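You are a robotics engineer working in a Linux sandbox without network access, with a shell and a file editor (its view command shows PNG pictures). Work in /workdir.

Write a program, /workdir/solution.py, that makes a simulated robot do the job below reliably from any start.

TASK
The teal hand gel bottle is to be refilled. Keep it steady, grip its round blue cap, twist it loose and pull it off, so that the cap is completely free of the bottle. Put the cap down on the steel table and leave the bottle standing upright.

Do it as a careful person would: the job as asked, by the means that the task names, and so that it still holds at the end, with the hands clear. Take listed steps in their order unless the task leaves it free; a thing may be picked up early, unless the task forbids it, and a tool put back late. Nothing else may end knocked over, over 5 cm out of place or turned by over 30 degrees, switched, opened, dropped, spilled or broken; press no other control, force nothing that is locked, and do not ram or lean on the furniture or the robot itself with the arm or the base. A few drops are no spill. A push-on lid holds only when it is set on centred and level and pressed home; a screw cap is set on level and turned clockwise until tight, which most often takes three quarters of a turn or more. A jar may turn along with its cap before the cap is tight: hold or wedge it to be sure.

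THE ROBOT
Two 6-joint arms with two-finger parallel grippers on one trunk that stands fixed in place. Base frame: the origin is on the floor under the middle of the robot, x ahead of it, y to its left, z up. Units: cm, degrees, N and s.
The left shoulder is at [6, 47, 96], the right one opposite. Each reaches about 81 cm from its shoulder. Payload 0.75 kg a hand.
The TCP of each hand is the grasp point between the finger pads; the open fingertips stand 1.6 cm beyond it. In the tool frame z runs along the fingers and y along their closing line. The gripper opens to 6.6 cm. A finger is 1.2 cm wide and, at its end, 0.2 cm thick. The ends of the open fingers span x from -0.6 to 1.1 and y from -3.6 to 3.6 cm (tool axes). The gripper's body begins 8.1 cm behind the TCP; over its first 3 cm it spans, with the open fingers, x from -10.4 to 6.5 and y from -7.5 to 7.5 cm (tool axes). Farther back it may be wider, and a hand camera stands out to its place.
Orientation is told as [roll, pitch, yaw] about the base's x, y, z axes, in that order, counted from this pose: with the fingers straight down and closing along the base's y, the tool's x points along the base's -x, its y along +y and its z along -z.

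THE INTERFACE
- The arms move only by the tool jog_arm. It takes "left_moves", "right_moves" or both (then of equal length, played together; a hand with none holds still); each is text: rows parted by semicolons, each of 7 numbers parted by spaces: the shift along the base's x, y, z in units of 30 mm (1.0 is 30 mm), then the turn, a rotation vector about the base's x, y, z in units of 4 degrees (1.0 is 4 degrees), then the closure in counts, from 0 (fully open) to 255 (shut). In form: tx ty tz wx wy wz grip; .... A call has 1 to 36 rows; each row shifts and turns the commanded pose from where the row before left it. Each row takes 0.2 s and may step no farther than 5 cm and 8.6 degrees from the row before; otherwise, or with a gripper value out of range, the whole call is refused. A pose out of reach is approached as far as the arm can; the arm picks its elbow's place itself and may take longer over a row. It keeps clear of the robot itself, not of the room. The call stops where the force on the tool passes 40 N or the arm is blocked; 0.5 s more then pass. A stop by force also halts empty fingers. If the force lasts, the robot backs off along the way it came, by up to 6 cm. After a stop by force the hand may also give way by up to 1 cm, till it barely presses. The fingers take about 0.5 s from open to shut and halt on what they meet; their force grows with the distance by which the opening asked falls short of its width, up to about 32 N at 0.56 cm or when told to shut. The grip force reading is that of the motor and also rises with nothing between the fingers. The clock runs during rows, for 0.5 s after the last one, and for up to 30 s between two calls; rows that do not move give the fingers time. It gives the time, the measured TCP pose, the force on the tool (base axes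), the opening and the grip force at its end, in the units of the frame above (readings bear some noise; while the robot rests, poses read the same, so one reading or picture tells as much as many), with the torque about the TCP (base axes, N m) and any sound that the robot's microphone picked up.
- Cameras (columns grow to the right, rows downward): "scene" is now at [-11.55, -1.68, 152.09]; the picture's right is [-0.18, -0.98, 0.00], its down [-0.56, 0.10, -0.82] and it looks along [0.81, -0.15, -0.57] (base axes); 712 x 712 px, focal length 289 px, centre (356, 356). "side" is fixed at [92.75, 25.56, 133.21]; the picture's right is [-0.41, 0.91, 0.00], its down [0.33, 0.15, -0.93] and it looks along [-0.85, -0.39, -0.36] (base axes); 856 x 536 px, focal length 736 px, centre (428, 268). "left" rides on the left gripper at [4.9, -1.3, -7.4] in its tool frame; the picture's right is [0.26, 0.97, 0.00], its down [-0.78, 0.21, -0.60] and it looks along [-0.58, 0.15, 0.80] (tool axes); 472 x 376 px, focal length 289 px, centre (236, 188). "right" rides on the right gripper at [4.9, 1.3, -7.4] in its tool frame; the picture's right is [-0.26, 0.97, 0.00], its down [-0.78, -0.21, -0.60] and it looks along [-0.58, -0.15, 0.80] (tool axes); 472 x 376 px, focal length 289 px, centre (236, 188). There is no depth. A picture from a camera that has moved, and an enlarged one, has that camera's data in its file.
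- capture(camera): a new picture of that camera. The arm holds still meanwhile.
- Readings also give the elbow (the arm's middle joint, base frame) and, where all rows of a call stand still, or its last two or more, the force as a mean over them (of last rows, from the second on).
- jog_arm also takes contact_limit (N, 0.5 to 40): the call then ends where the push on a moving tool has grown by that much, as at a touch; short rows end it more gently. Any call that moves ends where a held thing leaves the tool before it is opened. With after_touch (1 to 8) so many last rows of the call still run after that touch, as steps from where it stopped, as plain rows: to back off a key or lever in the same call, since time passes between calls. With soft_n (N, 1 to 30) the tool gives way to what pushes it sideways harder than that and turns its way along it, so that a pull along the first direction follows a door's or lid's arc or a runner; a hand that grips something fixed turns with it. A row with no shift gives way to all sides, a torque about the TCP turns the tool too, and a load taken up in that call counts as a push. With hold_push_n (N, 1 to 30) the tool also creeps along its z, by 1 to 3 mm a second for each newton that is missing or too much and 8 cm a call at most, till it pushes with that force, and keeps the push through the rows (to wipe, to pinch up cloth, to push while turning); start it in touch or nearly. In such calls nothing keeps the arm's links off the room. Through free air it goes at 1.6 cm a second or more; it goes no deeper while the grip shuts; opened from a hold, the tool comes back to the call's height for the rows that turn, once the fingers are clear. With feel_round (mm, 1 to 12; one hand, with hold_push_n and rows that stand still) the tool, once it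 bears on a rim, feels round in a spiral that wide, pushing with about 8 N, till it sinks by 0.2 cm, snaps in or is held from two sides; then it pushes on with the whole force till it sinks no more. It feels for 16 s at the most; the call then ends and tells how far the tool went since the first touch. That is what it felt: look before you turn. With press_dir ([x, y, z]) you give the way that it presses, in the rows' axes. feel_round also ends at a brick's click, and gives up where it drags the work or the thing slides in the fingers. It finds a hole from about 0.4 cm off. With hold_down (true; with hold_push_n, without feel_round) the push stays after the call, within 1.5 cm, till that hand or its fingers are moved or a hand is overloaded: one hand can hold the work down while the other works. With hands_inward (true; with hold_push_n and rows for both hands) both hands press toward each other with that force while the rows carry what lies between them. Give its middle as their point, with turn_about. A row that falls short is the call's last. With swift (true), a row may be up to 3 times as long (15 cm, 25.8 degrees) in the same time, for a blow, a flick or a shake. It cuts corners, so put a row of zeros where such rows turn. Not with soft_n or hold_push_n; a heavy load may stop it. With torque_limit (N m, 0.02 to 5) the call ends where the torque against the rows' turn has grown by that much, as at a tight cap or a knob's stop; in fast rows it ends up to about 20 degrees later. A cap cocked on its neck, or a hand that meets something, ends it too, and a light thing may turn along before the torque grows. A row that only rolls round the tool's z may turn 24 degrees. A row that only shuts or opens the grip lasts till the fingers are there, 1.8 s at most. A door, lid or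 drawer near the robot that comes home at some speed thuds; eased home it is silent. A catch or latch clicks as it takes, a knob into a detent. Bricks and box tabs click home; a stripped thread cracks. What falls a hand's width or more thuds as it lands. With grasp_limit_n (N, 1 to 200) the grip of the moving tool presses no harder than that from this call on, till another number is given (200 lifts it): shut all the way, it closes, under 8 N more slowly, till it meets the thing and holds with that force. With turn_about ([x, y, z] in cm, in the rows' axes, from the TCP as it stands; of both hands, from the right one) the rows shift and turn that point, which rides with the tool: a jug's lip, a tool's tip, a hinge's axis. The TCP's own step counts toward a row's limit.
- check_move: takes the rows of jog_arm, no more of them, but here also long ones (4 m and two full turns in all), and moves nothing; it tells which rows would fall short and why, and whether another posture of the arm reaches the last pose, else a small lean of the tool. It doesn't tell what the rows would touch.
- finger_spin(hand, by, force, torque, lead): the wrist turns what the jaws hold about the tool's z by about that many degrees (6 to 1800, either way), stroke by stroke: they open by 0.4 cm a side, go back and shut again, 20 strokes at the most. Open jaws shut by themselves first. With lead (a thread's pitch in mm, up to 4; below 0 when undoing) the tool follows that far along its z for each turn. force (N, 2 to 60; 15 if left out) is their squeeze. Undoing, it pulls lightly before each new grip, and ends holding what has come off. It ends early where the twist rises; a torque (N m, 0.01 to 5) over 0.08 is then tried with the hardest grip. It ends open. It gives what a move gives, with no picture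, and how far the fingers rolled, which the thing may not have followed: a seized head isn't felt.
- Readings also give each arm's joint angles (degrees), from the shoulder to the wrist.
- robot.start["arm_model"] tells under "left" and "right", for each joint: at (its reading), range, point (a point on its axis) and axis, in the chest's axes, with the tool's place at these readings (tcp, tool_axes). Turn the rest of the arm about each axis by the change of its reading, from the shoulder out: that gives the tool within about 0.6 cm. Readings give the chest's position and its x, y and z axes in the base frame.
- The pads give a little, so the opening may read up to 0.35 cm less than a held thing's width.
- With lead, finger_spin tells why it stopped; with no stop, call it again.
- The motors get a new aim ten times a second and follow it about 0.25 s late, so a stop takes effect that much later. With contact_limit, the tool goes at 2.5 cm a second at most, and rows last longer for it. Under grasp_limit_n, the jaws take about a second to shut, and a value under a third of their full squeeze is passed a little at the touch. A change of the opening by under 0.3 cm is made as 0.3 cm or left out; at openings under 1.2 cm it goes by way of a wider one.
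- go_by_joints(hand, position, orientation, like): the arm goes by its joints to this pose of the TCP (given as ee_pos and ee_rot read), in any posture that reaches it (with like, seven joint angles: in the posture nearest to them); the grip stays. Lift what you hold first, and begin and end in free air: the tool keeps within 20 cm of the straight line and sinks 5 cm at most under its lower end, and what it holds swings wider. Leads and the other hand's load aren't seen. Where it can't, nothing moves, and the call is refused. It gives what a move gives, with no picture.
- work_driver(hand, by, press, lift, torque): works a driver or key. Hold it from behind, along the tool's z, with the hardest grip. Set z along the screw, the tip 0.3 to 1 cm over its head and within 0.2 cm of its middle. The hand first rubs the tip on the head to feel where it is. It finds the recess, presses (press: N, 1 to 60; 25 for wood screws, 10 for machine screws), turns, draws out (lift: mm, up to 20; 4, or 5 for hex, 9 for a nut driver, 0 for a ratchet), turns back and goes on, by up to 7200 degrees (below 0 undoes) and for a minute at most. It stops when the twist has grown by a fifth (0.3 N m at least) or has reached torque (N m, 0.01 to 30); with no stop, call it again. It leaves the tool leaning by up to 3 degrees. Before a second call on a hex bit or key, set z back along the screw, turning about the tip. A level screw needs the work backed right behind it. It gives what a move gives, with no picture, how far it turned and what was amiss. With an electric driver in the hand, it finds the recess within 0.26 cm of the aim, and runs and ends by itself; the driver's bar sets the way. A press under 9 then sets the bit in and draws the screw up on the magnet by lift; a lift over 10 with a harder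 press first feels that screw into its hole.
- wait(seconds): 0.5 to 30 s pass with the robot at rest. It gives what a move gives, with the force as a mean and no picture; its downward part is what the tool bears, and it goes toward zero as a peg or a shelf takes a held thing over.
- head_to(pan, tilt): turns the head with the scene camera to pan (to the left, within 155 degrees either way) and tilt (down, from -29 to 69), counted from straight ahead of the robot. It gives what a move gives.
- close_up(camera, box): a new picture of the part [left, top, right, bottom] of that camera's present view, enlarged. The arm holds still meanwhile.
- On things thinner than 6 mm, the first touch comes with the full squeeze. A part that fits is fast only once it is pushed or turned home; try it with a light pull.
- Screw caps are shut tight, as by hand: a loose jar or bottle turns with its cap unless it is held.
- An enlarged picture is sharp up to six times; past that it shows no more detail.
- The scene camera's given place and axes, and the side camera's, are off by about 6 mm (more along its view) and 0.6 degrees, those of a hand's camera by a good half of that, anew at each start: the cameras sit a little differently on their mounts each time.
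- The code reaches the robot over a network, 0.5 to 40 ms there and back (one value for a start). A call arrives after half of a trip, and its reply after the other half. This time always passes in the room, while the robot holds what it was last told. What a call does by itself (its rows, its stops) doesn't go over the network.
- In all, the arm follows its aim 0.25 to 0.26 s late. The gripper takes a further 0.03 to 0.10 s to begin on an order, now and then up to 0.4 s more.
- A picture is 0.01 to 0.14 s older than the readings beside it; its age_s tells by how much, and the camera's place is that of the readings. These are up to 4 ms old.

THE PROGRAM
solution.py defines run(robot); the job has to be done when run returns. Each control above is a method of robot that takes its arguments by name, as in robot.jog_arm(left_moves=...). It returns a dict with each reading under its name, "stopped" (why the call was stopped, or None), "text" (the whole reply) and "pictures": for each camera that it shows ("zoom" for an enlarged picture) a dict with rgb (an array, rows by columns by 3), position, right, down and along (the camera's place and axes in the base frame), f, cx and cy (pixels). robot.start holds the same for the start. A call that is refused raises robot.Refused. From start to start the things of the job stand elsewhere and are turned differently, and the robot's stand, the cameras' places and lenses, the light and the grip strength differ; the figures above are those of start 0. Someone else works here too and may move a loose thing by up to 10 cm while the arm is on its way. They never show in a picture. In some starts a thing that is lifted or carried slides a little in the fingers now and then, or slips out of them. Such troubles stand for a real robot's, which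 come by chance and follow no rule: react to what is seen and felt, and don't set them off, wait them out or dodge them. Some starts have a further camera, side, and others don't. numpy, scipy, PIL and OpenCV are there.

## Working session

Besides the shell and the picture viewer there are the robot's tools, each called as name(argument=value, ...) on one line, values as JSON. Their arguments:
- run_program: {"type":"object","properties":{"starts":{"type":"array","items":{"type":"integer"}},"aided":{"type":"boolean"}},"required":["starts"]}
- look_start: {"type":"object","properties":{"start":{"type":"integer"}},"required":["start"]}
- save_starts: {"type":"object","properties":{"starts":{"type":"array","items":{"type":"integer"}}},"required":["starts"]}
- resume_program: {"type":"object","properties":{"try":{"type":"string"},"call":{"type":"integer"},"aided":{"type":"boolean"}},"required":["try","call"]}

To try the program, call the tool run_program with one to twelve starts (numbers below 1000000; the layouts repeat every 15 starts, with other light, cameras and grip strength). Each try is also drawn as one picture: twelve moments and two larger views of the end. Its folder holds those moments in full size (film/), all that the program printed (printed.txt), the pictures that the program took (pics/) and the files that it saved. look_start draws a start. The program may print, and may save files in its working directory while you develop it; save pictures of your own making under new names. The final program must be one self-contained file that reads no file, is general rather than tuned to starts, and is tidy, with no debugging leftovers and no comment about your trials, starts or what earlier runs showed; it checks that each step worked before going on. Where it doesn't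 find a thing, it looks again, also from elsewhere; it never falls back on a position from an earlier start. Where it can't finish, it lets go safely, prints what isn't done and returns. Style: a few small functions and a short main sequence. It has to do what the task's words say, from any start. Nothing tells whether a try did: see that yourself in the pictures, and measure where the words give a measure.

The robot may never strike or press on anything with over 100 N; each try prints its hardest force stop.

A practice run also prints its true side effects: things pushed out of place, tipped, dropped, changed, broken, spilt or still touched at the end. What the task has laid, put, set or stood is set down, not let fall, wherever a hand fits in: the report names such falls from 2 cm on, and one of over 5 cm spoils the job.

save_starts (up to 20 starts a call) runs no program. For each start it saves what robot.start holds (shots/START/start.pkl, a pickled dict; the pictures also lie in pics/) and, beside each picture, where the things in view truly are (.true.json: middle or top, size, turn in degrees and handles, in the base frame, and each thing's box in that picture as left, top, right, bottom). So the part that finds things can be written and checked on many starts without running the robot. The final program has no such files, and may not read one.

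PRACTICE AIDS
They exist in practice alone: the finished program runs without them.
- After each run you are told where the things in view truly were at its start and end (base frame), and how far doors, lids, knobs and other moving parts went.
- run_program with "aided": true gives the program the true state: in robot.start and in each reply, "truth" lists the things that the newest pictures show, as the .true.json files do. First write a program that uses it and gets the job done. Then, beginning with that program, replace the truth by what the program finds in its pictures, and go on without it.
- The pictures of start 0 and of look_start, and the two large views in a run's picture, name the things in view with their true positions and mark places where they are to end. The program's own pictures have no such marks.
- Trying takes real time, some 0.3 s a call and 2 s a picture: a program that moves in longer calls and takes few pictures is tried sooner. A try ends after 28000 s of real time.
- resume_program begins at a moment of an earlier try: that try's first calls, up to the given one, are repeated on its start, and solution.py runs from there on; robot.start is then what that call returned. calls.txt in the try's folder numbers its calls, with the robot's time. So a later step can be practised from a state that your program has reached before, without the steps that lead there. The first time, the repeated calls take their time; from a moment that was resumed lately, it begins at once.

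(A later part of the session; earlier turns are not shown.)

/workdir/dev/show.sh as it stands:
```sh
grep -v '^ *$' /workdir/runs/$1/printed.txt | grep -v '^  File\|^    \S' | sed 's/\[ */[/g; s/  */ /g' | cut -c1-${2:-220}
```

```bash
cd /workdir && cat dev/p4_job.py
```

```text
# ---------------------------------------------------------------- looking and planning

def views(robot, hands):
    """Pictures of the table with their cameras' names: from the head, then from each raised hand."""
    for pan, tilt in ((0, 46), (30, 42), (-30, 42), (0, 30)):
        robot.head_to(pan=pan, tilt=tilt)
        yield "scene", robot.capture(camera="scene")["pictures"]["scene"]
    for hand in hands:
        hand.swing_to(*aim(hand.shoulder, -42 * hand.sign, 12, back=-25, up=28))
        yield hand.side, robot.capture(camera=hand.side)["pictures"][hand.side]


def inspect(robot, camera, pic, bottle):
    """From an enlarged picture: the bottle's exact place, and whether the cap is on it."""
    middle = bottle - BOTTLE_HEIGHT / 2 * UP
    half = 13 * pic["f"] / np.linalg.norm(middle - pic["position"])
    box = (project(pic, middle) + [[-half], [half]]).clip(0, np.array(pic["rgb"].shape[1::-1]))
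    zoom = robot.close_up(camera=camera, box=box.astype(int).ravel().tolist())["pictures"]["zoom"]
    teal, blue = colour_masks(zoom)
    bottle = fit_outline(zoom, teal, BODY, bottle)[0]
    return bottle, sample(blue, project(zoom, bottle + 0.7 * silhouette(zoom, CAP, bottle)[0][None])).mean() > 0.5


def clear_hands(hands):
    for hand in sorted(hands, key=lambda hand: -hand.position[2]):
        hand.withdraw()


def survey(robot, hands):
    """Clear the view, then find the standing bottle, its cap and the free room on the table."""
    clear_hands(hands)
    trouble = "the bottle is not seen standing upright"
    for camera, pic in views(robot, hands):
        bottle = find_bottle(pic)
        if bottle is not None:
            bottle, capped = inspect(robot, camera, pic, bottle)
            cap = bottle if capped else find_loose_cap(pic, bottle)
            if cap is not None or any(hand.has_cap for hand in hands):
                return Scene(bottle, cap, capped, free_table(pic, bottle))
            trouble = "the cap is seen neither on the bottle nor on the table"
    raise Retry(trouble)


def beyond(value, limit):
    return np.maximum(value - limit, 0)


def awkwardness(hand, point, heading, bottle):
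    """How badly a hand at a point on the table would crowd the bottle, or stretch or fold its arm."""
    clearance = np.min([np.linalg.norm((point - back * level(heading) - bottle)[..., :2], axis=-1) - width
                        for back, width in ((0, 7.2), (7, 11), (16, 9))], axis=0)
    stretch = beyond(hand.span(point + 15 * UP, heading, TABLE_TILT), EASY_SPAN)
    return 20 * beyond(4, clearance) + 10 * stretch + 3 * beyond(50, hand.distance(point))


def cap_spot(hand, scene):
    """A place for the cap: near the bottle but clear of it, in easy reach, and well inside the bare top."""
    spots = np.insert(GRID, 2, scene.bottle[2] - BOTTLE_HEIGHT + CAP_HEIGHT, axis=2)
    cost = (np.linalg.norm(GRID - scene.bottle[:2], axis=2) + beyond(12, scene.room) ** 2 / 2
            + awkwardness(hand, spots, hand.heading(spots), scene.bottle))
    return spots[np.unravel_index(cost.argmin(), cost.shape)]


def sweep(turner, cap, tilt, holder):
    """The first and last heading of a stroke: as far as the arm reaches and the holding hand allows."""
    headings = turner.heading(cap) + np.arange(-50, 51)
    spans = turner.span(cap, headings, tilt)
    free = (spans < max(EASY_SPAN, spans.min() + 2)) & (abs(headings - holder.facing()) > HANDS_APART)
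    if free.sum() < 20:
        raise Retry("there is no room to twist the cap")
    return headings[free][[0, -1]]


# ---------------------------------------------------------------- the steps

def bear_down(hand):
    """Sink the half-shut fingers onto the bottle's shoulder, then pinch it and keep pressing."""
    hand.grip(SEAT)
    hand.press(-1, 14, seconds=5)
    hand.opening = PINCH
    hand.press(-1, 17, seconds=4, hold_down=True)
    if hand.width < PINCH + 0.15 or hand.load < 12:
        raise Retry("the fingers missed the bottle's shoulder")


def hold_bottle(hand, cap):
    """Reach in level, turned away from the other arm, and take the bottle by its shoulder."""
    tilt = np.interp(hand.distance(cap), [68, 77], [82, 87])
    headings = hand.heading(cap) - hand.sign * np.arange(31)
    heading = headings[abs(hand.span(cap, headings, tilt) - 51).argmin()]
    hand.swing_to(*aim(cap, heading, tilt, back=18, up=7))
    for back, up, within, doubt in ((16, -1, 1.5, 6), (6, -1, 0.8, 3), (0, -1.3, 0.6, 2)):
        hand.move_to(*aim(cap, heading, tilt, back, up), within)
        cap = hand.sight(cap, doubt)
    hand.move_to(*aim(cap, heading, tilt, up=-2.3), within=0.4, step=0.7)
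    bear_down(hand)


def reach_for(hand, cap, heading, tilt):
    """Bring the open hand near the cap, and measure the cap from there."""
    hand.swing_to(*aim(cap, heading, tilt, back=10, up=max(9, 111 - cap[2])))
    hand.move_to(*aim(cap, heading, tilt, back=7, up=3), within=1.2)
    return hand.sight(cap, 6)


def grip_cap(hand, cap, heading, tilt, depth):
    """Come down on the cap and shut the pads at that depth below its top; gives the cap's place."""
    hand.move_to(*aim(cap, heading, tilt, up=1.3), within=0.7)
    cap = hand.sight(cap, 2.5)
    hand.move_to(*aim(cap, heading, tilt, up=-depth), within=0.35, step=0.7)
    hand.grip(SHUT)
    if not 1.2 < hand.width < 3.3:
        raise Retry("the fingers missed the cap")
    return cap


def comes_away(turner, holder, force):
    """Pull at the cap; tells whether it rose from the held bottle."""
    gap = turner.position[2] - holder.position[2]
    turner.press(1, force, seconds=4)
    return turner.position[2] - holder.position[2] > gap + 1 and turner.width > 2


def twist_off(turner, holder, cap):
    """Turn the cap counter-clockwise, with a light pull after each stroke, until it comes away."""
    tilt = np.interp(turner.distance(cap), [50, 69], [37, 62])
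    cap = reach_for(turner, cap, turner.heading(cap) - 10 * turner.sign, tilt)
    first, last = sweep(turner, cap, tilt, holder)
    for turned in np.arange(0, 1100, last - first):
        cap = grip_cap(turner, cap, first, tilt, depth=0.45)
        turner.jog(turn=(last - first) * UP)
        if comes_away(turner, holder, np.interp(turned, [300, 700], [5, 14])):
            turner.has_cap = True
            turner.move_to(*aim(cap, last, tilt, up=6), within=1.5)
            return
        turner.grip(OPEN)
        if holder.load < 12:
            bear_down(holder)
    raise Retry("the cap does not come loose")


def set_down(hand, spot, heading):
    """Lower the cap until the table bears it, and let go."""
    hand.move_to(*aim(spot, heading, TABLE_TILT, up=2.5), within=1.0, step=1.5)
    hand.press(-1, 4, seconds=5)
    if hand.position[2] > spot[2] + 2:
        raise Retry("the cap did not reach the table")
    hand.grip(OPEN)


def put_cap_down(hand, scene):
    """Carry the lifted cap over a free spot and set it down there."""
    spot = cap_spot(hand, scene)
    above = aim(spot, hand.heading(spot), TABLE_TILT, up=15)
    if np.linalg.norm(above[0] - hand.position) > 25:
        hand.swing_to(*above)
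    hand.move_to(*above, within=2)
    set_down(hand, spot, hand.heading(spot))


def replace_fallen_cap(hands, scene):
    """Pick up a cap that fell on the table, and set it down properly."""
    ways = [(hand, hand.heading(scene.cap) + turn) for turn in (0, -20, 20, -40, 40, -60, 60) for hand in hands]
    hand, heading = min(ways, key=lambda way: awkwardness(way[0], scene.cap, way[1], scene.bottle))
    cap = reach_for(hand, scene.cap, heading, TABLE_TILT)
    cap = grip_cap(hand, cap, heading, TABLE_TILT, depth=0.0)
    hand.has_cap = True
    set_down(hand, cap, heading)


def work(hands, scene):
    """Do what is left of the job, from the state in which the scene was found."""
    turner, holder = sorted(hands, key=lambda hand: (not hand.has_cap, hand.distance(scene.bottle)))
    if scene.capped:
        hold_bottle(holder, scene.bottle)
        twist_off(turner, holder, scene.bottle)
        holder.withdraw()
    if turner.has_cap:
        put_cap_down(turner, scene)
    else:
        replace_fallen_cap(hands, scene)


def run(robot):
    readings = dict(robot.start)
    hands = [Hand(robot, side, readings) for side in SHOULDER]
    placed, trouble = False, None
    for _ in range(ATTEMPTS):
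        try:
            scene = survey(robot, hands)
            if placed and not scene.capped:
                print("Done: the cap lies on the table and the open bottle stands upright.")
                return
            work(hands, scene)
            placed = True
        except (Retry, robot.Refused) as error:
            trouble = error
            print(f"Trying again: {trouble}.")
    try:
        clear_hands(hands)
    except (Retry, robot.Refused) as error:
        print(f"The hands are not clear: {error}.")
    print(f"Not done: the cap is not seen put down beside the upright bottle, as {trouble}.")
```

```bash
cd /workdir && cat dev/sum.sh && cat dev/wrap.py && bash dev/sum.sh 017 170 | head -120
```

```text
# one-line-per-event digest of runs: sum.sh 016
for d in $(ls -d /workdir/runs/$1_start* | sort -V); do echo "== $(basename $d)"; bash /workdir/dev/show.sh $(basename $d) ${2:-230} | grep 'STOP\|Trying\|Not done\|REFUSED\|SWEEP\|SPOT\|None\|Error\|bear_down\|sound\|heard\|grip<let_go\|grip<set_down\|comes_away' | grep -v "${3:-zzzz}"; done


# ---- development logging
import sys as _sys, time as _time
np.set_printoptions(precision=2, suppress=True, linewidth=220)
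def _hr(e):
    A=Rotation.from_euler('xyz',e,degrees=True).as_matrix()@FINGERS_DOWN
    return np.degrees([np.arctan2(-A[0,1],A[1,1]),np.arccos(-A[2,2]),np.arcsin(A[2,1])]).round().astype(int)
class _Log:
    def __init__(s, robot): s._r, s.start, s.Refused, s.n = robot, robot.start, robot.Refused, 0
    def __getattr__(s, name):
        def call(**kw):
            f=_sys._getframe(1); names=[]
            while f and f.f_code.co_name not in ('_run','run'): names.append(f.f_code.co_name); f=f.f_back
            s.n+=1
            try: r=getattr(s._r,name)(**kw)
            except Exception as e: print(s.n,name,'REFUSED',e); raise
            if name in ('jog_arm','go_by_joints'):
                h=kw.get('hand') or ('left' if 'left_moves' in kw else 'right'); o='right' if h=='left' else 'left'
                F=np.array(r[h+'_contact_force']).round().astype(int); t=''
                if 'truth' in r:
                    d={x['name']:x for x in r['truth']}
                    t=' | '.join((f"{d[k]['centre']} {d[k]['yaw']:.0f} {d[k]['tilt']}" if k!='lid' or d[k]['centre'][2]<100.9 or d[k]['centre'][2]>102 else f"{d[k]['centre'][2]} {d[k]['yaw']:.0f}") for k in('hand gel bottle','lid') if k in d)
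                extra=[l for l in r['text'].split('head pan')[-1].split('\n')[1:] if l and not l.startswith(('stopped','force stops')) and 'stopped in' not in l and 'so far' not in l]
                print(f"{s.n} {r['time']:.0f}s {'<'.join([n for n in names if n not in('jog','play')][:2])} {h[0].upper()} {np.array(r[h+'_ee_pos'])} r{_hr(r[h+'_ee_rot'])} q{np.array(r[h+'_joint angles'][3:]).round().astype(int)} F{F} w{r[h+'_gripper_width']:.2f} o{r[o+'_ee_pos'][2]:.2f} w{r[o+'_gripper_width']:.2f} F{r[o+'_contact_force'][2]:.0f} {t}",*(['STOP',r['stopped']] if r['stopped'] else []),*extra)
            return r
        return call
_fo=fit_outline
_fits=[]
def fit_outline(pic,mask,profile,top):
    t,sh=_fo(pic,mask,profile,top)
    if len(profile)!=3: print('   fit body',t,round(float(sh),2))
    else: _fits.append(round(float(sh),2))
    return t,sh
_fc=find_cap
def find_cap(pic,e,w):
    _fits.clear(); t=_fc(pic,e,w); print('   fit cap',t,_fits); return t
_cs=cap_spot
def cap_spot(h,s):
    r=_cs(h,s); print('   SPOT',r,'d',h.distance(r).round(),'room',s.room[int(r[0]/CELL),int((r[1]+70)/CELL)].round(1)); return r
_sw=sweep
def sweep(t,c,tilt,h):
    r=_sw(t,c,tilt,h); print('   SWEEP',t.side,'d',t.distance(c).round(),'tilt',round(tilt),r-t.heading(c),'holder',h.facing().round()); return r
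_run=run
def run(robot): _run(_Log(robot))
== 017_start1
17 19s grip<bear_down R [48.73 -1.27 100.91] r[78 82 0] q[88 -72 -46 57] F[1 1 4] w5.89 o115.63 w6.59 F4 [48.5, -0.7, 95.8] 96 0 | 101.1 96
18 24s press<bear_down R [48.62 -1.41 99.06] r[78 85 0] q[90 -65 -49 49] F[4 4 17] w5.77 o115.64 w6.59 F2 [48.5, -0.7, 95.8] 96 0 | 101.1 96
19 29s press<bear_down R [48.65 -1.44 99.05] r[78 86 0] q[91 -63 -50 47] F[1 2 22] w5.75 o115.66 w6.59 F1 [48.5, -0.7, 95.8] 95 0 | 101.1 95
 SWEEP left d 64.0 tilt 54 [-35. 35.] holder 78.0
29 44s press<comes_away L [49.13 0.7 101.41] r[-11 51 1] q[62 -45 54 64] F[-9 22 -15] w2.84 o99.15 w5.75 F21 [48.3, -0.6, 95.9] 96 1 | 101.3 162
38 59s press<comes_away L [48.97 0.98 101.65] r[-11 53 -1] q[66 -48 50 69] F[-8 22 -14] w2.87 o99.13 w5.71 F22 [48.3, -0.5, 95.9] 96 1 | 101.4 -129
48 76s press<comes_away L [49.37 0.81 101.27] r[-11 53 0] q[65 -48 50 68] F[-9 28 -14] w2.76 o99.16 w5.68 F23 [48.3, -0.5, 95.9] 96 1 | 101.4 -60
58 92s press<comes_away L [48.64 0.19 105.79] r[-13 54 0] q[59 -45 55 61] F[0 3 -9] w2.81 o99.12 w5.68 F23 [48.4, -0.6, 95.8] 96 0 | [47.7, -1.1, 106.0] 11 2
63 97s grip<let_go R [48.46 -1.49 98.88] r[78 81 0] q[90 -70 -47 54] F[-8 -4 3] w6.59 o110.28 w2.81 F-6 [48.4, -0.7, 95.8] 96 0 | [47.8, -1.1, 110.6] 11 2
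 SPOT [42. 11. 91.4] d 51.0 room 10.0
73 119s grip<set_down L [42.73 11.67 91.52] r[-43 42 -1] q[111 3 13 -2] F[1 9 7] w6.50 o115.65 w6.59 F3 [48.4, -0.7, 95.8] 96 0 | [41.1, 9.9, 90.8] -19 0
== 017_start2
16 18s grip<bear_down R [43.24 4.89 100.55] r[85 81 0] q[84 -73 -45 59] F[3 0 6] w5.89 o115.61 w6.60 F2 [41.2, 5.5, 95.8] 165 0 | 101.1 165
17 23s press<bear_down R [43.21 4.75 98.31] r[85 84 0] q[87 -65 -48 50] F[0 1 18] w5.78 o115.63 w6.60 F2 [41.2, 5.5, 95.8] 165 0 | 101.1 165
18 28s press<bear_down R [43.21 4.72 98.29] r[85 86 0] q[87 -63 -49 48] F[1 1 22] w5.78 o115.64 w6.60 F2 [41.2, 5.5, 95.8] 165 0 | 101.1 165
 SWEEP left d 54.0 tilt 44 [-50. 50.] holder 85.0
28 45s press<comes_away L [41.55 5.5 102.15] r[1 43 1] q[74 -42 67 75] F[-6 17 -13] w2.79 o98.32 w5.74 F22 [41.2, 5.5, 95.8] 165 1 | 101.3 -94
37 63s press<comes_away L [41.35 5.7 102.16] r[1 44 0] q[76 -43 65 77] F[-4 16 -14] w2.81 o98.33 w5.74 F22 [41.0, 5.6, 95.8] 165 1 | 101.4 9
46 80s press<comes_away L [41.13 5.78 105.6 ] r[0 44 1] q[71 -41 70 71] F[-1 2 -8] w2.83 o98.31 w5.74 F25 [41.2, 5.5, 95.8] 165 0 | [40.9, 5.8, 104.8] 109 3
51 86s grip<let_go R [43.08 4.73 98.1 ] r[86 82 0] q[86 -70 -47 54] F[3 2 4] w6.60 o108.52 w2.83 F-5 [41.2, 5.5, 95.8] 165 0 | [41.1, 5.6, 107.7] 109 2
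 SPOT [45.5 15.5 91.43] d 51.0 room 23.0
61 107s grip<set_down L [44.61 14.47 91.8 ] r[-40 41 -2] q[112 6 14 -5] F[-7 -3 10] w6.46 o115.54 w6.60 F-2 [40.9, 5.4, 95.8] 166 0 | [45.4, 15.6, 90.8] 68 0
== 017_start3
15 16s grip<bear_down R [38.44 9.06 100.64] r[88 81 0] q[84 -70 -41 57] F[4 2 5] w5.89 o115.63 w6.61 F4 [39.8, 9.0, 95.8] -107 0 | 101.1 -107
16 22s press<bear_down R [38.48 8.84 98.69] r[87 85 -1] q[86 -61 -45 47] F[4 4 17] w5.97 o115.62 w6.61 F2 [39.8, 9.0, 95.8] -107 0 | 101.1 -107
17 26s press<bear_down R [38.52 8.81 98.68] r[87 86 0] q[87 -60 -46 46] F[-1 -1 23] w5.86 o115.63 w6.61 F1 [39.8, 9.0, 95.8] -107 0 | 101.1 -107
 SWEEP left d 51.0 tilt 40 [-50. 50.] holder 87.0
27 44s press<comes_away L [39.68 8.92 102.09] r[2 39 1] q[83 -38 66 75] F[-5 13 -14] w2.81 o98.71 w5.83 F24 [39.6, 9.1, 95.8] -106 1 | 101.3 -6
37 62s press<comes_away L [39.51 9.02 102.2 ] r[2 40 0] q[84 -40 65 76] F[-4 11 -14] w2.81 o98.71 w5.83 F22 [39.5, 9.2, 95.8] -106 1 | 101.4 98
47 80s press<comes_away L [39.27 9.13 105.99] r[0 40 2] q[78 -38 71 69] F[2 1 -8] w2.81 o98.66 w5.83 F24 [39.6, 9.2, 95.8] -107 0 | [39.3, 9.3, 105.3] -159 3
52 86s grip<let_go R [38.19 8.9 98.21] r[88 82 0] q[86 -66 -43 52] F[-4 -5 4] w6.61 o108.90 w2.81 F-5 [39.6, 9.1, 95.8] -106 0 | [39.6, 9.3, 108.2] -159 3
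 SPOT [47.5 19. 90.87] d 50.0 room 16.1
62 108s grip<set_down L [47.49 18.75 91.87] r[-34 41 -2] q[112 7 14 -6] F[-1 -2 2] w6.58 o115.55 w6.61 F-1 [39.6, 9.0, 95.8] -106 0 | [47.6, 19.2, 90.8] 167 0
== 017_start6
14 14s grip<bear_down R [39.32 11.44 99.56] r[82 81 0] q[80 -63 -34 54] F[3 4 4] w5.89 o115.60 w6.60 F2 [40.8, 10.8, 95.8] 171 0 | 101.1 171
15 20s press<bear_down R [39.37 11.17 97.84] r[82 85 -1] q[82 -54 -39 43] F[2 2 16] w5.67 o115.63 w6.60 F1 [40.7, 10.8, 95.8] 171 0 | 101.2 171
16 24s press<bear_down R [39.36 11.15 97.85] r[82 86 -1] q[83 -52 -40 41] F[-3 0 22] w5.67 o115.64 w6.60 F1 [40.7, 10.8, 95.8] 171 0 | 101.2 171
 SWEEP left d 50.0 tilt 37 [-50. 45.] holder 82.0
30 44s press<comes_away L [40.44 11.01 101.88] r[0 35 1] q[85 -33 65 68] F[-8 16 -15] w2.88 o97.90 w5.67 F22 [40.6, 10.8, 95.8] 171 1 | 101.3 -92
40 61s press<comes_away L [40.47 11.18 101.75] r[1 36 0] q[87 -34 63 70] F[-6 16 -14] w2.82 o97.90 w5.67 F23 [40.4, 10.9, 95.8] 171 0 | 101.4 3
50 78s press<comes_away L [40.25 10.84 107.09] r[-1 37 0] q[80 -33 69 64] F[0 2 -8] w2.79 o97.87 w5.67 F23 [40.5, 10.9, 95.8] 171 0 | [40.4, 10.6, 106.7] 99 3
56 85s grip<let_go R [39.15 11.28 97.9 ] r[82 81 0] q[81 -61 -35 51] F[-2 -4 1] w6.57 o109.88 w2.79 F-4 [40.2, 10.8, 95.8] 172 0 | [40.8, 10.7, 109.5] 99 2
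 SPOT [50.5 23. 92.46] d 51.0 room 13.8
66 106s grip<set_down L [50.99 23.67 92.2 ] r[-27 42 -1] q[111 4 15 -3] F[-1 5 8] w6.51 o115.64 w6.57 F2 [40.2, 10.8, 95.8] 172 0 | [50.3, 22.4, 90.8] 71 0
== 017_start7
14 14s grip<bear_down R [46.5 11.57 99.3 ] r[62 82 0] q[73 -29 -19 26] F[2 4 5] w5.90 o115.61 w6.60 F4 [46.1, 11.5, 95.8] 48 0 | 101.1 47
15 20s press<bear_down R [46.35 11.41 97.01] r[62 87 0] q[76 -20 -28 17] F[5 5 18] w6.03 o115.63 w6.60 F3 [46.1, 11.5, 95.8] 47 0 | 101.1 47
16 24s press<bear_down R [46.35 11.39 96.98] r[62 88 0] q[76 -19 -30 16] F[2 2 22] w5.90 o115.64 w6.60 F2 [46.1, 11.5, 95.8] 47 0 | 101.1 47
 SWEEP left d 53.0 tilt 42 [-50. 21.] holder 62.0
26 41s press<comes_away L [45.69 11.46 102.3 ] r[-21 41 1] q[90 -27 44 42] F[-8 11 -14] w2.79 o97.00 w5.90 F23 [45.4, 11.9, 95.8] 48 1 | 101.3 117
35 56s press<comes_away L [45.3 11.71 101.9 ] r[-20 42 0] q[94 -29 40 45] F[-4 7 -13] w2.73 o97.02 w5.87 F24 [44.8, 12.3, 95.8] 49 1 | 101.3 -160
44 72s press<comes_away L [44.63 12.19 101.97] r[-20 42 -1] q[96 -30 40 46] F[-1 4 -15] w2.71 o97.09 w5.85 F24 [44.2, 12.7, 95.9] 49 1 | 101.5 -78
53 87s press<comes_away L [44.26 12.4 103.35] r[-21 42 0] q[95 -28 42 43] F[3 -1 -11] w2.84 o97.07 w5.90 F24 [44.4, 12.7, 95.9] 49 2 | [44.1, 12.9, 102.5] -10 1
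63 103s press<comes_away L [44.15 12.38 105.04] r[-21 42 0] q[92 -27 46 42] F[2 -1 -10] w2.79 o97.05 w5.83 F25 [44.2, 12.8, 95.8] 49 0 | [44.1, 12.8, 104.4] -46 3
69 110s grip<let_go R [45.6 11.77 96.93] r[63 83 0] q[75 -24 -23 22] F[-6 -4 5] w6.60 o108.06 w2.79 F-6 [45.2, 11.9, 95.8] 48 0 | [44.5, 12.5, 107.3] -46 3
 SPOT [49.5 22. 91.97] d 50.0 room 16.2
79 130s grip<set_down L [48.96 20.95 91.86] r[-31 42 -1] q[113 4 12 -4] F[-4 -4 10] w6.45 o115.48 w6.60 F-2 [45.4, 11.8, 95.8] 47 0 | [49.7, 22.9, 90.8] -53 0
== 017_start8
15 18s grip<bear_down R [52.11 0.04 101.07] r[76 81 0] q[79 -75 -43 63] F[2 0 5] w5.91 o115.66 w6.60 F2 [51.5, 0.9, 95.8] 110 0 | 101.1 110
16 24s press<bear_down R [52.05 -0.16 99.07] r[75 85 0] q[81 -66 -46 53] F[4 3 17] w5.82 o115.65 w6.60 F2 [51.5, 0.9, 95.8] 110 0 | 101.1 110
17 28s press<bear_down R [52.07 -0.21 99.07] r[75 86 0] q[82 -64 -46 51] F[5 4 22] w5.82 o115.66 w6.60 F1 [51.5, 0.9, 95.8] 110 0 | 101.2 110
 SWEEP left d 65.0 tilt 58 [-33. 33.] holder 75.0
27 44s press<comes_away L [50.88 0.69 102.29] r[-12 56 0] q[63 -51 48 67] F[-10 17 -14] w2.76 o99.08 w5.82 F22 [51.2, 1.2, 95.8] 111 1 | 101.3 174
36 59s press<comes_away L [50.64 0.84 102.13] r[-12 57 -1] q[66 -53 47 71] F[-11 18 -13] w2.78 o99.12 w5.82 F23 [51.0, 1.3, 95.8] 111 1 | 101.3 -119
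45 74s press<comes_away L [50.5 0.98 102.36] r[-12 57 -1] q[66 -52 47 71] F[-9 16 -13] w2.78 o99.12 w5.82 F22 [50.9, 1.4, 95.8] 111 1 | 101.4 -51
54 90s press<comes_away L [50.34 1.07 102.67] r[-12 57 -2] q[67 -52 46 71] F[-12 16 -14] w2.78 o99.13 w5.80 F23 [50.9, 1.5, 95.8] 111 1 | 101.5 16
64 106s press<comes_away L [50.38 1.21 105.27] r[-13 57 1] q[63 -50 50 64] F[-1 1 -9] w2.78 o99.09 w5.80 F24 [51.0, 1.4, 95.8] 111 0 | [50.7, 1.7, 104.3] 82 4
70 113s grip<let_go R [51.73 0.24 99.24] r[76 81 1] q[80 -73 -43 60] F[-4 -2 0] w6.60 o109.27 w2.78 F-5 [51.0, 1.3, 95.8] 112 0 | [51.2, 1.8, 108.3] 82 4
 SPOT [42. 7.5 91.05] d 53.0 room 10.5
80 135s grip<set_down L [42.14 7.48 92.01] r[-47 42 -1] q[105 4 16 -3] F[0 0 0] w6.58 o115.55 w6.60 F-1 [51.0, 1.3, 95.8] 112 0 | [42.6, 8.0, 90.8] 47 0
== 017_start9
15 17s grip<bear_down R [47.31 4.06 100.24] r[81 81 0] q[79 -74 -43 61] F[5 4 2] w5.89 o115.67 w6.61 F3 [47.0, 4.4, 95.8] -143 0 | 101.1 -143
16 23s press<bear_down R [47.19 3.91 98.15] r[81 85 0] q[82 -65 -47 51] F[0 1 17] w6.03 o115.65 w6.61 F2 [46.8, 4.4, 95.8] -143 0 | 101.1 -143
17 28s press<bear_down R [47.19 3.88 98.11] r[81 86 -1] q[82 -64 -48 49] F[2 2 21] w5.86 o115.66 w6.61 F2 [46.8, 4.4, 95.8] -143 0 | 101.1 -143
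 SWEEP left d 58.0 tilt 49 [-50. 44.] holder 81.0
26 43s press<comes_away L [47. 5.2 101.88] r[-1 47 2] q[68 -44 63 70] F[-12 27 -17] w2.78 o98.12 w5.86 F21 [46.5, 4.6, 95.8] -142 0 | 101.3 -51
35 60s press<comes_away L [46.63 5.53 101.71] r[-1 49 0] q[73 -47 59 75] F[-8 22 -15] w2.78 o98.17 w5.86 F23 [46.2, 4.8, 95.8] -142 1 | 101.4 43
44 78s press<comes_away L [46.2 5.15 105.88] r[-2 50 1] q[67 -46 64 69] F[-1 4 -9] w2.78 o98.13 w5.77 F23 [46.3, 4.8, 95.8] -142 0 | [45.7, 4.6, 105.4] 135 2
49 84s grip<let_go R [46.58 4.24 98.37] r[82 83 0] q[82 -69 -45 54] F[1 1 -1] w6.61 o109.06 w2.78 F-4 [46.2, 4.7, 95.8] -143 0 | [45.8, 4.5, 108.6] 134 1
 SPOT [49. 14. 92.26] d 54.0 room 26.0
59 105s grip<set_down L [49.59 14.96 91.38] r[-36 42 -2] q[103 6 16 -4] F[-2 10 8] w6.47 o115.55 w6.61 F-1 [46.3, 4.6, 95.8] -143 0 | [48.5, 13.7, 90.8] 97 0
== 017_start12
14 15s grip<bear_down L [54.66 -13.54 100.2 ] r[-51 86 0] q[44 8 -7 -8] F[0 -1 4] w5.91 o115.56 w6.60 F2 [55.2, -12.6, 95.8] -55 0 | 101.1 -55
15 21s press<bear_down L [54.44 -13.16 98.22] r[-50 90 0] q[49 3 -17 -3] F[7 -10 17] w5.64 o115.57 w6.60 F2 [55.1, -12.5, 95.8] -56 0 | 101.2 -56
16 25s press<bear_down L [54.4 -13.15 98.22] r[-51 92 0] q[49 3 -20 -2] F[5 -8 22] w5.64 o115.59 w6.60 F2 [55.1, -12.5, 95.8] -56 0 | 101.2 -56
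 SWEEP right d 60.0 tilt 51 [-2. 47.] holder -50.0
27 42s press<comes_away R [55.23 -12.8 102.01] r[83 50 1] q[63 48 65 -74] F[-20 -2 -12] w2.67 o98.22 w5.64 F22 [54.7, -12.7, 95.8] -56 0 | 101.2 -11
36 55s press<comes_away R [54.72 -13.53 102.77] r[82 49 1] q[65 47 65 -74] F[-21 -5 -14] w2.79 o98.26 w5.61 F21 [54.4, -13.1, 95.8] -57 1 | 101.3 37
44 68s press<comes_away R [54.42 -13.72 102.84] r[82 50 0] q[67 48 64 -75] F[-6 2 -12] w2.79 o98.29 w5.61 F23 [54.1, -13.3, 95.8] -57 1 | 101.3 85
52 81s press<comes_away R [54.18 -13.94 102.8 ] r[82 50 0] q[68 48 63 -76] F[-7 2 -12] w2.79 o98.31 w5.58 F21 [53.8, -13.5, 95.8] -57 1 | 101.4 133
62 96s press<comes_away R [54.04 -14. 103.08] r[82 50 -1] q[69 48 63 -76] F[-18 -2 -13] w2.79 o98.34 w5.58 F22 [53.7, -13.6, 95.9] -58 1 | 101.5 -178
72 110s press<comes_away R [54.35 -14.47 107.47] r[82 51 0] q[62 47 68 -70] F[-4 -1 -7] w2.79 o98.26 w5.55 F22 [53.9, -13.4, 95.8] -58 0 | [54.0, -14.2, 106.0] -131 2
77 116s grip<let_go L [54.1 -13.72 97.96] r[-50 86 0] q[47 7 -11 -7] F[-4 2 4] w6.57 o107.69 w2.79 F-5 [54.4, -13.2, 95.8] -58 0 | [54.0, -14.2, 106.2] -131 2
 SPOT [45. -4. 91.72] d 58.0 room 11.0
87 137s grip<set_down R [45.84 -4.81 91.68] r[46 42 -2] q[92 -5 21 4] F[-2 -12 6] w6.51 o115.65 w6.57 F3 [54.7, -13.0, 95.8] -59 0 | [43.9, -3.2, 90.8] -165 0
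```

run_program(starts=[35,36,37,38,39,40,41,42,43,44,45,46], aided=true)

```text
start 35: the program ran to its end; ended at 138 s after 89 calls; force stops 0; side effects: none; picture: runs/018_start35/film.png
truly, at the start (base frame, cm): hand gel bottle middle [52.0, 2.2, 95.8], turned -26.0 degrees; lid middle [52.0, 2.2, 101.1], turned -26.0 degrees
truly, at the end (base frame, cm): hand gel bottle middle [51.6, 2.4, 95.8], turned -26.0 degrees; water bottle cap middle [54.4, 42.0, 90.7], turned -45.0 degrees

start 36: the program ran to its end; ended at 116 s after 69 calls; force stops 0; side effects: none; picture: runs/018_start36/film.png
truly, at the start (base frame, cm): hand gel bottle middle [40.8, 10.8, 95.8], turned 171.0 degrees; lid middle [40.8, 10.8, 101.1], turned 171.0 degrees; water bottle cap middle [47.4, 42.0, 90.7], turned -45.0 degrees; purple mug middle [58.6, -21.7, 94.6], turned -107.0 degrees
truly, at the end (base frame, cm): hand gel bottle middle [40.5, 10.6, 95.8], turned 172.0 degrees; water bottle cap middle [47.4, 42.0, 90.7], turned -45.0 degrees; lid middle [50.2, 21.3, 90.8], turned 74.0 degrees

start 37: the program ran to its end; ended at 231 s after 220 calls; force stops 0; side effects: teal bottle/cap is still touched; picture: runs/018_start37/film.png
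truly, at the start (base frame, cm): hand gel bottle middle [46.1, 11.5, 95.8], turned 48.0 degrees; lid middle [46.1, 11.5, 101.1], turned 47.0 degrees; water bottle cap middle [47.4, 42.0, 90.7], turned -45.0 degrees
truly, at the end (base frame, cm): hand gel bottle middle [45.9, 11.5, 95.8], turned 53.0 degrees; water bottle cap middle [47.4, 42.0, 90.7], turned -45.0 degrees

start 38: the program ran to its end; ended at 144 s after 89 calls; force stops 0; side effects: none; picture: runs/018_start38/film.png
truly, at the start (base frame, cm): hand gel bottle middle [51.5, 0.9, 95.8], turned 110.0 degrees; lid middle [51.5, 0.9, 101.1], turned 110.0 degrees; water bottle cap middle [50.9, 38.5, 90.7], turned -45.0 degrees
truly, at the end (base frame, cm): hand gel bottle middle [50.8, 1.3, 95.8], turned 112.0 degrees; water bottle cap middle [50.9, 38.5, 90.7], turned -45.0 degrees

start 39: the program ran to its end; ended at 92 s after 69 calls; force stops 0; side effects: teal bottle was pushed out of place; teal bottle is still touched; teal bottle/cap is still touched; picture: runs/018_start39/film.png
truly, at the start (base frame, cm): hand gel bottle middle [47.0, 4.4, 95.8], turned -143.0 degrees; lid middle [47.0, 4.4, 101.1], turned -143.0 degrees; water bottle cap middle [43.8, 45.5, 90.7], turned -45.0 degrees
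truly, at the end (base frame, cm): hand gel bottle middle [45.6, -4.5, 109.3], turned -143.0 degrees; lid middle [45.4, 4.8, 109.1], turned 135.0 degrees; purple mug middle [72.8, -27.7, 94.6], turned -107.0 degrees; water bottle cap middle [43.8, 45.5, 90.7], turned -45.0 degrees

start 40: the program ran to its end; ended at 140 s after 94 calls; force stops 0; side effects: none; picture: runs/018_start40/film.png
truly, at the start (base frame, cm): hand gel bottle middle [48.3, -17.9, 95.8], turned 123.0 degrees; lid middle [48.3, -17.9, 101.1], turned 123.0 degrees; purple mug middle [31.1, -62.9, 94.6], turned -152.0 degrees
truly, at the end (base frame, cm): hand gel bottle middle [48.2, -18.0, 95.8], turned 123.0 degrees; purple mug middle [31.1, -62.9, 94.6], turned -152.0 degrees

start 41: the program ran to its end; ended at 134 s after 87 calls; force stops 0; side effects: none; picture: runs/018_start41/film.png
truly, at the start (base frame, cm): hand gel bottle middle [51.0, 1.8, 95.8], turned -75.0 degrees; lid middle [51.0, 1.8, 101.1], turned -75.0 degrees; water bottle cap middle [47.4, 42.0, 90.7], turned -45.0 degrees
truly, at the end (base frame, cm): hand gel bottle middle [50.2, 2.2, 95.8], turned -74.0 degrees; water bottle cap middle [47.4, 42.0, 90.7], turned -45.0 degrees

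start 42: the program ran to its end; ended at 143 s after 93 calls; force stops 0; side effects: none; picture: runs/018_start42/film.png
truly, at the start (base frame, cm): hand gel bottle middle [55.2, -12.6, 95.8], turned -55.0 degrees; water bottle cap middle [47.4, 42.0, 90.7], turned -45.0 degrees; lid middle [55.2, -12.6, 101.1], turned -55.0 degrees; water bottle middle [75.9, 55.3, 100.6], turned -53.0 degrees
truly, at the end (base frame, cm): hand gel bottle middle [54.6, -13.1, 95.8], turned -57.0 degrees; water bottle cap middle [47.4, 42.0, 90.7], turned -45.0 degrees

start 43: the program ran to its end; ended at 130 s after 81 calls; force stops 0; side effects: none; picture: runs/018_start43/film.png
truly, at the start (base frame, cm): hand gel bottle middle [48.4, -16.9, 95.8], turned -135.0 degrees; lid middle [48.4, -16.9, 101.1], turned -135.0 degrees; water bottle cap middle [43.8, 45.6, 90.7], turned -45.0 degrees
truly, at the end (base frame, cm): hand gel bottle middle [48.1, -16.9, 95.8], turned -132.0 degrees; water bottle cap middle [43.8, 45.6, 90.7], turned -45.0 degrees

start 44: the program ran to its end; ended at 138 s after 98 calls; force stops 0; side effects: none; picture: runs/018_start44/film.png
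truly, at the start (base frame, cm): hand gel bottle middle [52.4, 1.2, 95.8], turned 160.0 degrees; lid middle [52.4, 1.2, 101.1], turned 160.0 degrees; water bottle cap middle [47.4, 42.0, 90.7], turned -45.0 degrees; purple mug middle [64.2, -27.2, 94.6], turned -107.0 degrees
truly, at the end (base frame, cm): hand gel bottle middle [52.4, 1.2, 95.8], turned 160.0 degrees; water bottle cap middle [47.4, 42.0, 90.7], turned -45.0 degrees

start 45: the program ran to its end; ended at 131 s after 79 calls; force stops 0; side effects: none; picture: runs/018_start45/film.png
truly, at the start (base frame, cm): hand gel bottle middle [50.4, -4.3, 95.8], turned -51.0 degrees; lid middle [50.4, -4.3, 101.1], turned -51.0 degrees; purple mug middle [65.1, -28.1, 94.6], turned -107.0 degrees
truly, at the end (base frame, cm): hand gel bottle middle [49.8, -4.5, 95.8], turned -53.0 degrees; water bottle cap middle [43.8, 45.5, 90.7], turned -45.0 degrees

start 46: the program ran to its end; ended at 131 s after 81 calls; force stops 0; side effects: none; picture: runs/018_start46/film.png
truly, at the start (base frame, cm): hand gel bottle middle [48.5, -0.7, 95.8], turned 96.0 degrees; lid middle [48.5, -0.7, 101.1], turned 96.0 degrees; water bottle cap middle [47.4, 42.0, 90.7], turned -45.0 degrees
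truly, at the end (base frame, cm): hand gel bottle middle [48.4, -0.6, 95.8], turned 96.0 degrees; water bottle cap middle [47.4, 42.0, 90.7], turned -45.0 degrees
```

```bash
cd /workdir && bash dev/show.sh 018_start39 230 | tail -50
```

```text
30 48s move_to<grip_cap L [47.13 4.33 104.57] r[-96 50 -3] q[58 48 72 -71] F[5 -4 7] w6.58 o97.56 w6.43 F21 [46.7, 4.6, 95.8] -143 0 | 101.3 -52
31 49s move_to<grip_cap L [46.98 4.47 103.11] r[-96 50 -3] q[60 48 70 -73] F[9 -6 6] w6.58 o97.56 w6.43 F22 [46.7, 4.6, 95.8] -143 0 | 101.3 -52
 fit cap [46.72 5.06 101.93] [0.82, 0.74, 0.74]
33 50s move_to<grip_cap L [46.79 4.87 101.22] r[-96 50 -4] q[64 49 69 -75] F[16 -11 4] w6.58 o97.56 w6.43 F21 [46.7, 4.6, 95.8] -143 0 | 101.3 -52
34 51s move_to<grip_cap L [46.87 4.97 100.93] r[-96 49 -1] q[66 48 66 -77] F[24 -13 3] w6.58 o97.56 w6.43 F22 [46.7, 4.6, 95.8] -143 0 | 101.3 -52
35 52s move_to<grip_cap L [46.77 4.88 101.32] r[-96 48 -1] q[66 47 66 -76] F[-2 2 -9] w6.58 o97.56 w6.43 F22 [46.7, 4.6, 95.8] -143 0 | 101.3 -52
36 52s move_to<grip_cap L [46.66 4.95 101.76] r[-96 48 -1] q[65 47 66 -76] F[-2 1 -9] w6.58 o97.56 w6.43 F21 [46.7, 4.6, 95.8] -143 0 | 101.3 -52
37 53s grip<grip_cap L [46.73 4.98 101.81] r[-95 48 -1] q[65 47 66 -75] F[-3 1 -5] w2.83 o97.58 w6.43 F21 [46.7, 4.7, 95.8] -143 0 | 101.3 -51
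38 57s twist_off<work L [46.59 5.55 101.74] r[0 46 3] q[68 -45 64 71] F[-9 26 -13] w2.83 o97.61 w6.43 F21 [46.3, 5.0, 95.8] -142 1 | 101.4 42
39 62s press<comes_away L [46.59 5.5 101.75] r[1 46 3] q[67 -45 65 71] F[-10 25 -16] w2.83 o97.62 w6.43 F22 [46.3, 5.0, 95.8] -142 1 | 101.4 43
40 62s grip<twist_off L [46.47 4.89 102.71] r[0 48 4] q[66 -46 66 70] F[-3 7 -8] w6.60 o97.57 w6.43 F23 [46.3, 4.9, 95.8] -143 0 | 101.4 43
41 66s move_to<grip_cap L [46.33 5.11 105.2 ] r[-96 50 -3] q[61 47 71 -71] F[-22 12 -6] w6.60 o97.56 w6.43 F22 [46.3, 4.9, 95.8] -143 0 | 101.4 43
42 67s move_to<grip_cap L [46.65 4.87 104.27] r[-96 50 -3] q[61 48 71 -72] F[-9 5 1] w6.60 o97.56 w6.43 F23 [46.3, 4.9, 95.8] -143 0 | 101.4 43
43 68s move_to<grip_cap L [46.88 4.83 103.98] r[-96 50 -3] q[61 48 70 -73] F[5 -4 7] w6.60 o97.56 w6.43 F22 [46.3, 4.9, 95.8] -143 0 | 101.4 43
 fit cap [46.34 5.31 102.1 ] [0.87, 0.84, 0.81]
45 69s move_to<grip_cap L [46.44 5.17 101.22] r[-96 50 -4] q[66 49 68 -76] F[14 -10 4] w6.60 o97.56 w6.43 F23 [46.3, 4.9, 95.8] -143 0 | 101.4 43
46 70s move_to<grip_cap L [46.39 5.18 101.38] r[-96 49 -4] q[66 49 68 -75] F[-9 5 -8] w6.60 o97.56 w6.43 F22 [46.3, 4.9, 95.8] -143 0 | 101.4 43
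47 70s move_to<grip_cap L [46.55 5.09 101.66] r[-96 48 0] q[67 47 66 -77] F[23 -14 3] w6.60 o97.56 w6.43 F23 [46.3, 4.9, 95.8] -143 0 | 101.4 43
48 71s move_to<grip_cap L [46.32 5.15 102.01] r[-96 48 0] q[67 47 65 -77] F[23 -14 3] w6.60 o97.56 w6.43 F22 [46.3, 4.9, 95.8] -143 0 | 101.4 43
49 72s grip<grip_cap L [46.37 5.18 102.02] r[-96 48 0] q[67 47 65 -77] F[6 -5 -1] w2.86 o97.58 w6.43 F22 [46.3, 4.9, 95.8] -143 0 | 101.4 43
50 76s twist_off<work L [45.88 5.34 103.71] r[-1 49 3] q[69 -47 64 70] F[-11 21 -6] w2.86 o97.56 w6.43 F23 [46.2, 5.0, 95.8] -142 0 | [45.4, 4.7, 103.3] 135 4
51 80s press<comes_away L [45.75 5.43 109.15] r[-1 48 4] q[58 -44 73 62] F[-7 15 -10] w2.86 o97.56 w6.43 F23 [46.2, 5.0, 95.8] -142 0 | [45.3, 4.9, 108.8] 135 3
52 82s let_go<withdraw R [46.56 4.84 97.59] r[82 85 -1] q[81 -65 -48 50] F[-2 4 15] w6.41 o109.21 w2.86 F-9 [46.2, 5.0, 95.8] -142 0 | [45.4, 4.9, 108.9] 135 3
53 83s let_go<withdraw R [46.61 4.74 97.64] r[83 84 0] q[80 -67 -46 53] F[-7 -2 10] w6.38 o109.25 w2.86 F-9 [46.2, 4.8, 95.8] -142 0 | [45.4, 4.9, 108.9] 135 3
54 84s let_go<withdraw R [46.66 4.76 97.72] r[83 82 1] q[80 -70 -46 56] F[-7 -4 4] w6.34 o109.30 w2.86 F-7 [46.2, 4.8, 95.8] -142 0 | [45.4, 4.9, 108.9] 135 3
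55 86s grip<let_go R [46.8 4.69 97.57] r[82 82 1] q[80 -70 -45 56] F[-1 1 3] w6.65 o109.33 w2.86 F-6 [46.3, 4.8, 95.8] -143 0 | [45.4, 4.9, 109.0] 135 4
56 87s move_to<withdraw R [46.91 4.53 97.67] r[82 80 2] q[79 -74 -44 61] F[1 2 -7] w6.65 o109.37 w2.86 F-5 [46.4, 4.6, 95.9] -143 1 | [45.4, 4.9, 109.0] 135 4
57 88s move_to<withdraw R [47.18 4.52 99.36] r[82 79 2] q[78 -79 -42 67] F[-1 0 -11] w6.65 o109.40 w2.86 F-4 [46.7, 4.6, 97.6] -143 2 | [45.4, 4.9, 109.0] 135 4
58 89s move_to<withdraw R [47.03 4.61 100.68] r[82 79 2] q[77 -80 -42 70] F[-1 -1 -11] w6.65 o109.42 w2.86 F-4 [46.6, 4.7, 98.9] -143 2 | [45.4, 4.9, 109.1] 135 4
59 91s withdraw<work R [45.86 -4.64 105.22] r[81 80 2] q[94 -82 -50 67] F[15 11 -5] w6.65 o109.44 w2.86 F-2 [45.4, -4.6, 103.4] -144 1 | [45.4, 4.8, 109.1] 135 4
60 92s withdraw<work R [46.01 -4.53 111.08] r[82 79 2] q[87 -91 -50 82] F[1 0 -11] w6.65 o109.46 w2.86 F-4 [45.6, -4.5, 109.3] -143 2 | [45.4, 4.8, 109.1] 135 4
61 go_by_joints REFUSED it found no way there; nothing moved
Trying again: it found no way there; nothing moved.
62 go_by_joints REFUSED it found no way there; nothing moved
Trying again: it found no way there; nothing moved.
63 go_by_joints REFUSED it found no way there; nothing moved
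Trying again: it found no way there; nothing moved.
64 go_by_joints REFUSED it found no way there; nothing moved
Trying again: it found no way there; nothing moved.
65 go_by_joints REFUSED it found no way there; nothing moved
Trying again: it found no way there; nothing moved.
66 go_by_joints REFUSED it found no way there; nothing moved
Trying again: it found no way there; nothing moved.
67 go_by_joints REFUSED it found no way there; nothing moved
Trying again: it found no way there; nothing moved.
68 go_by_joints REFUSED it found no way there; nothing moved
Trying again: it found no way there; nothing moved.
69 go_by_joints REFUSED it found no way there; nothing moved
The hands are not clear: it found no way there; nothing moved.
Not done: the cap is not seen put down beside the upright bottle, as it found no way there; nothing moved.
```

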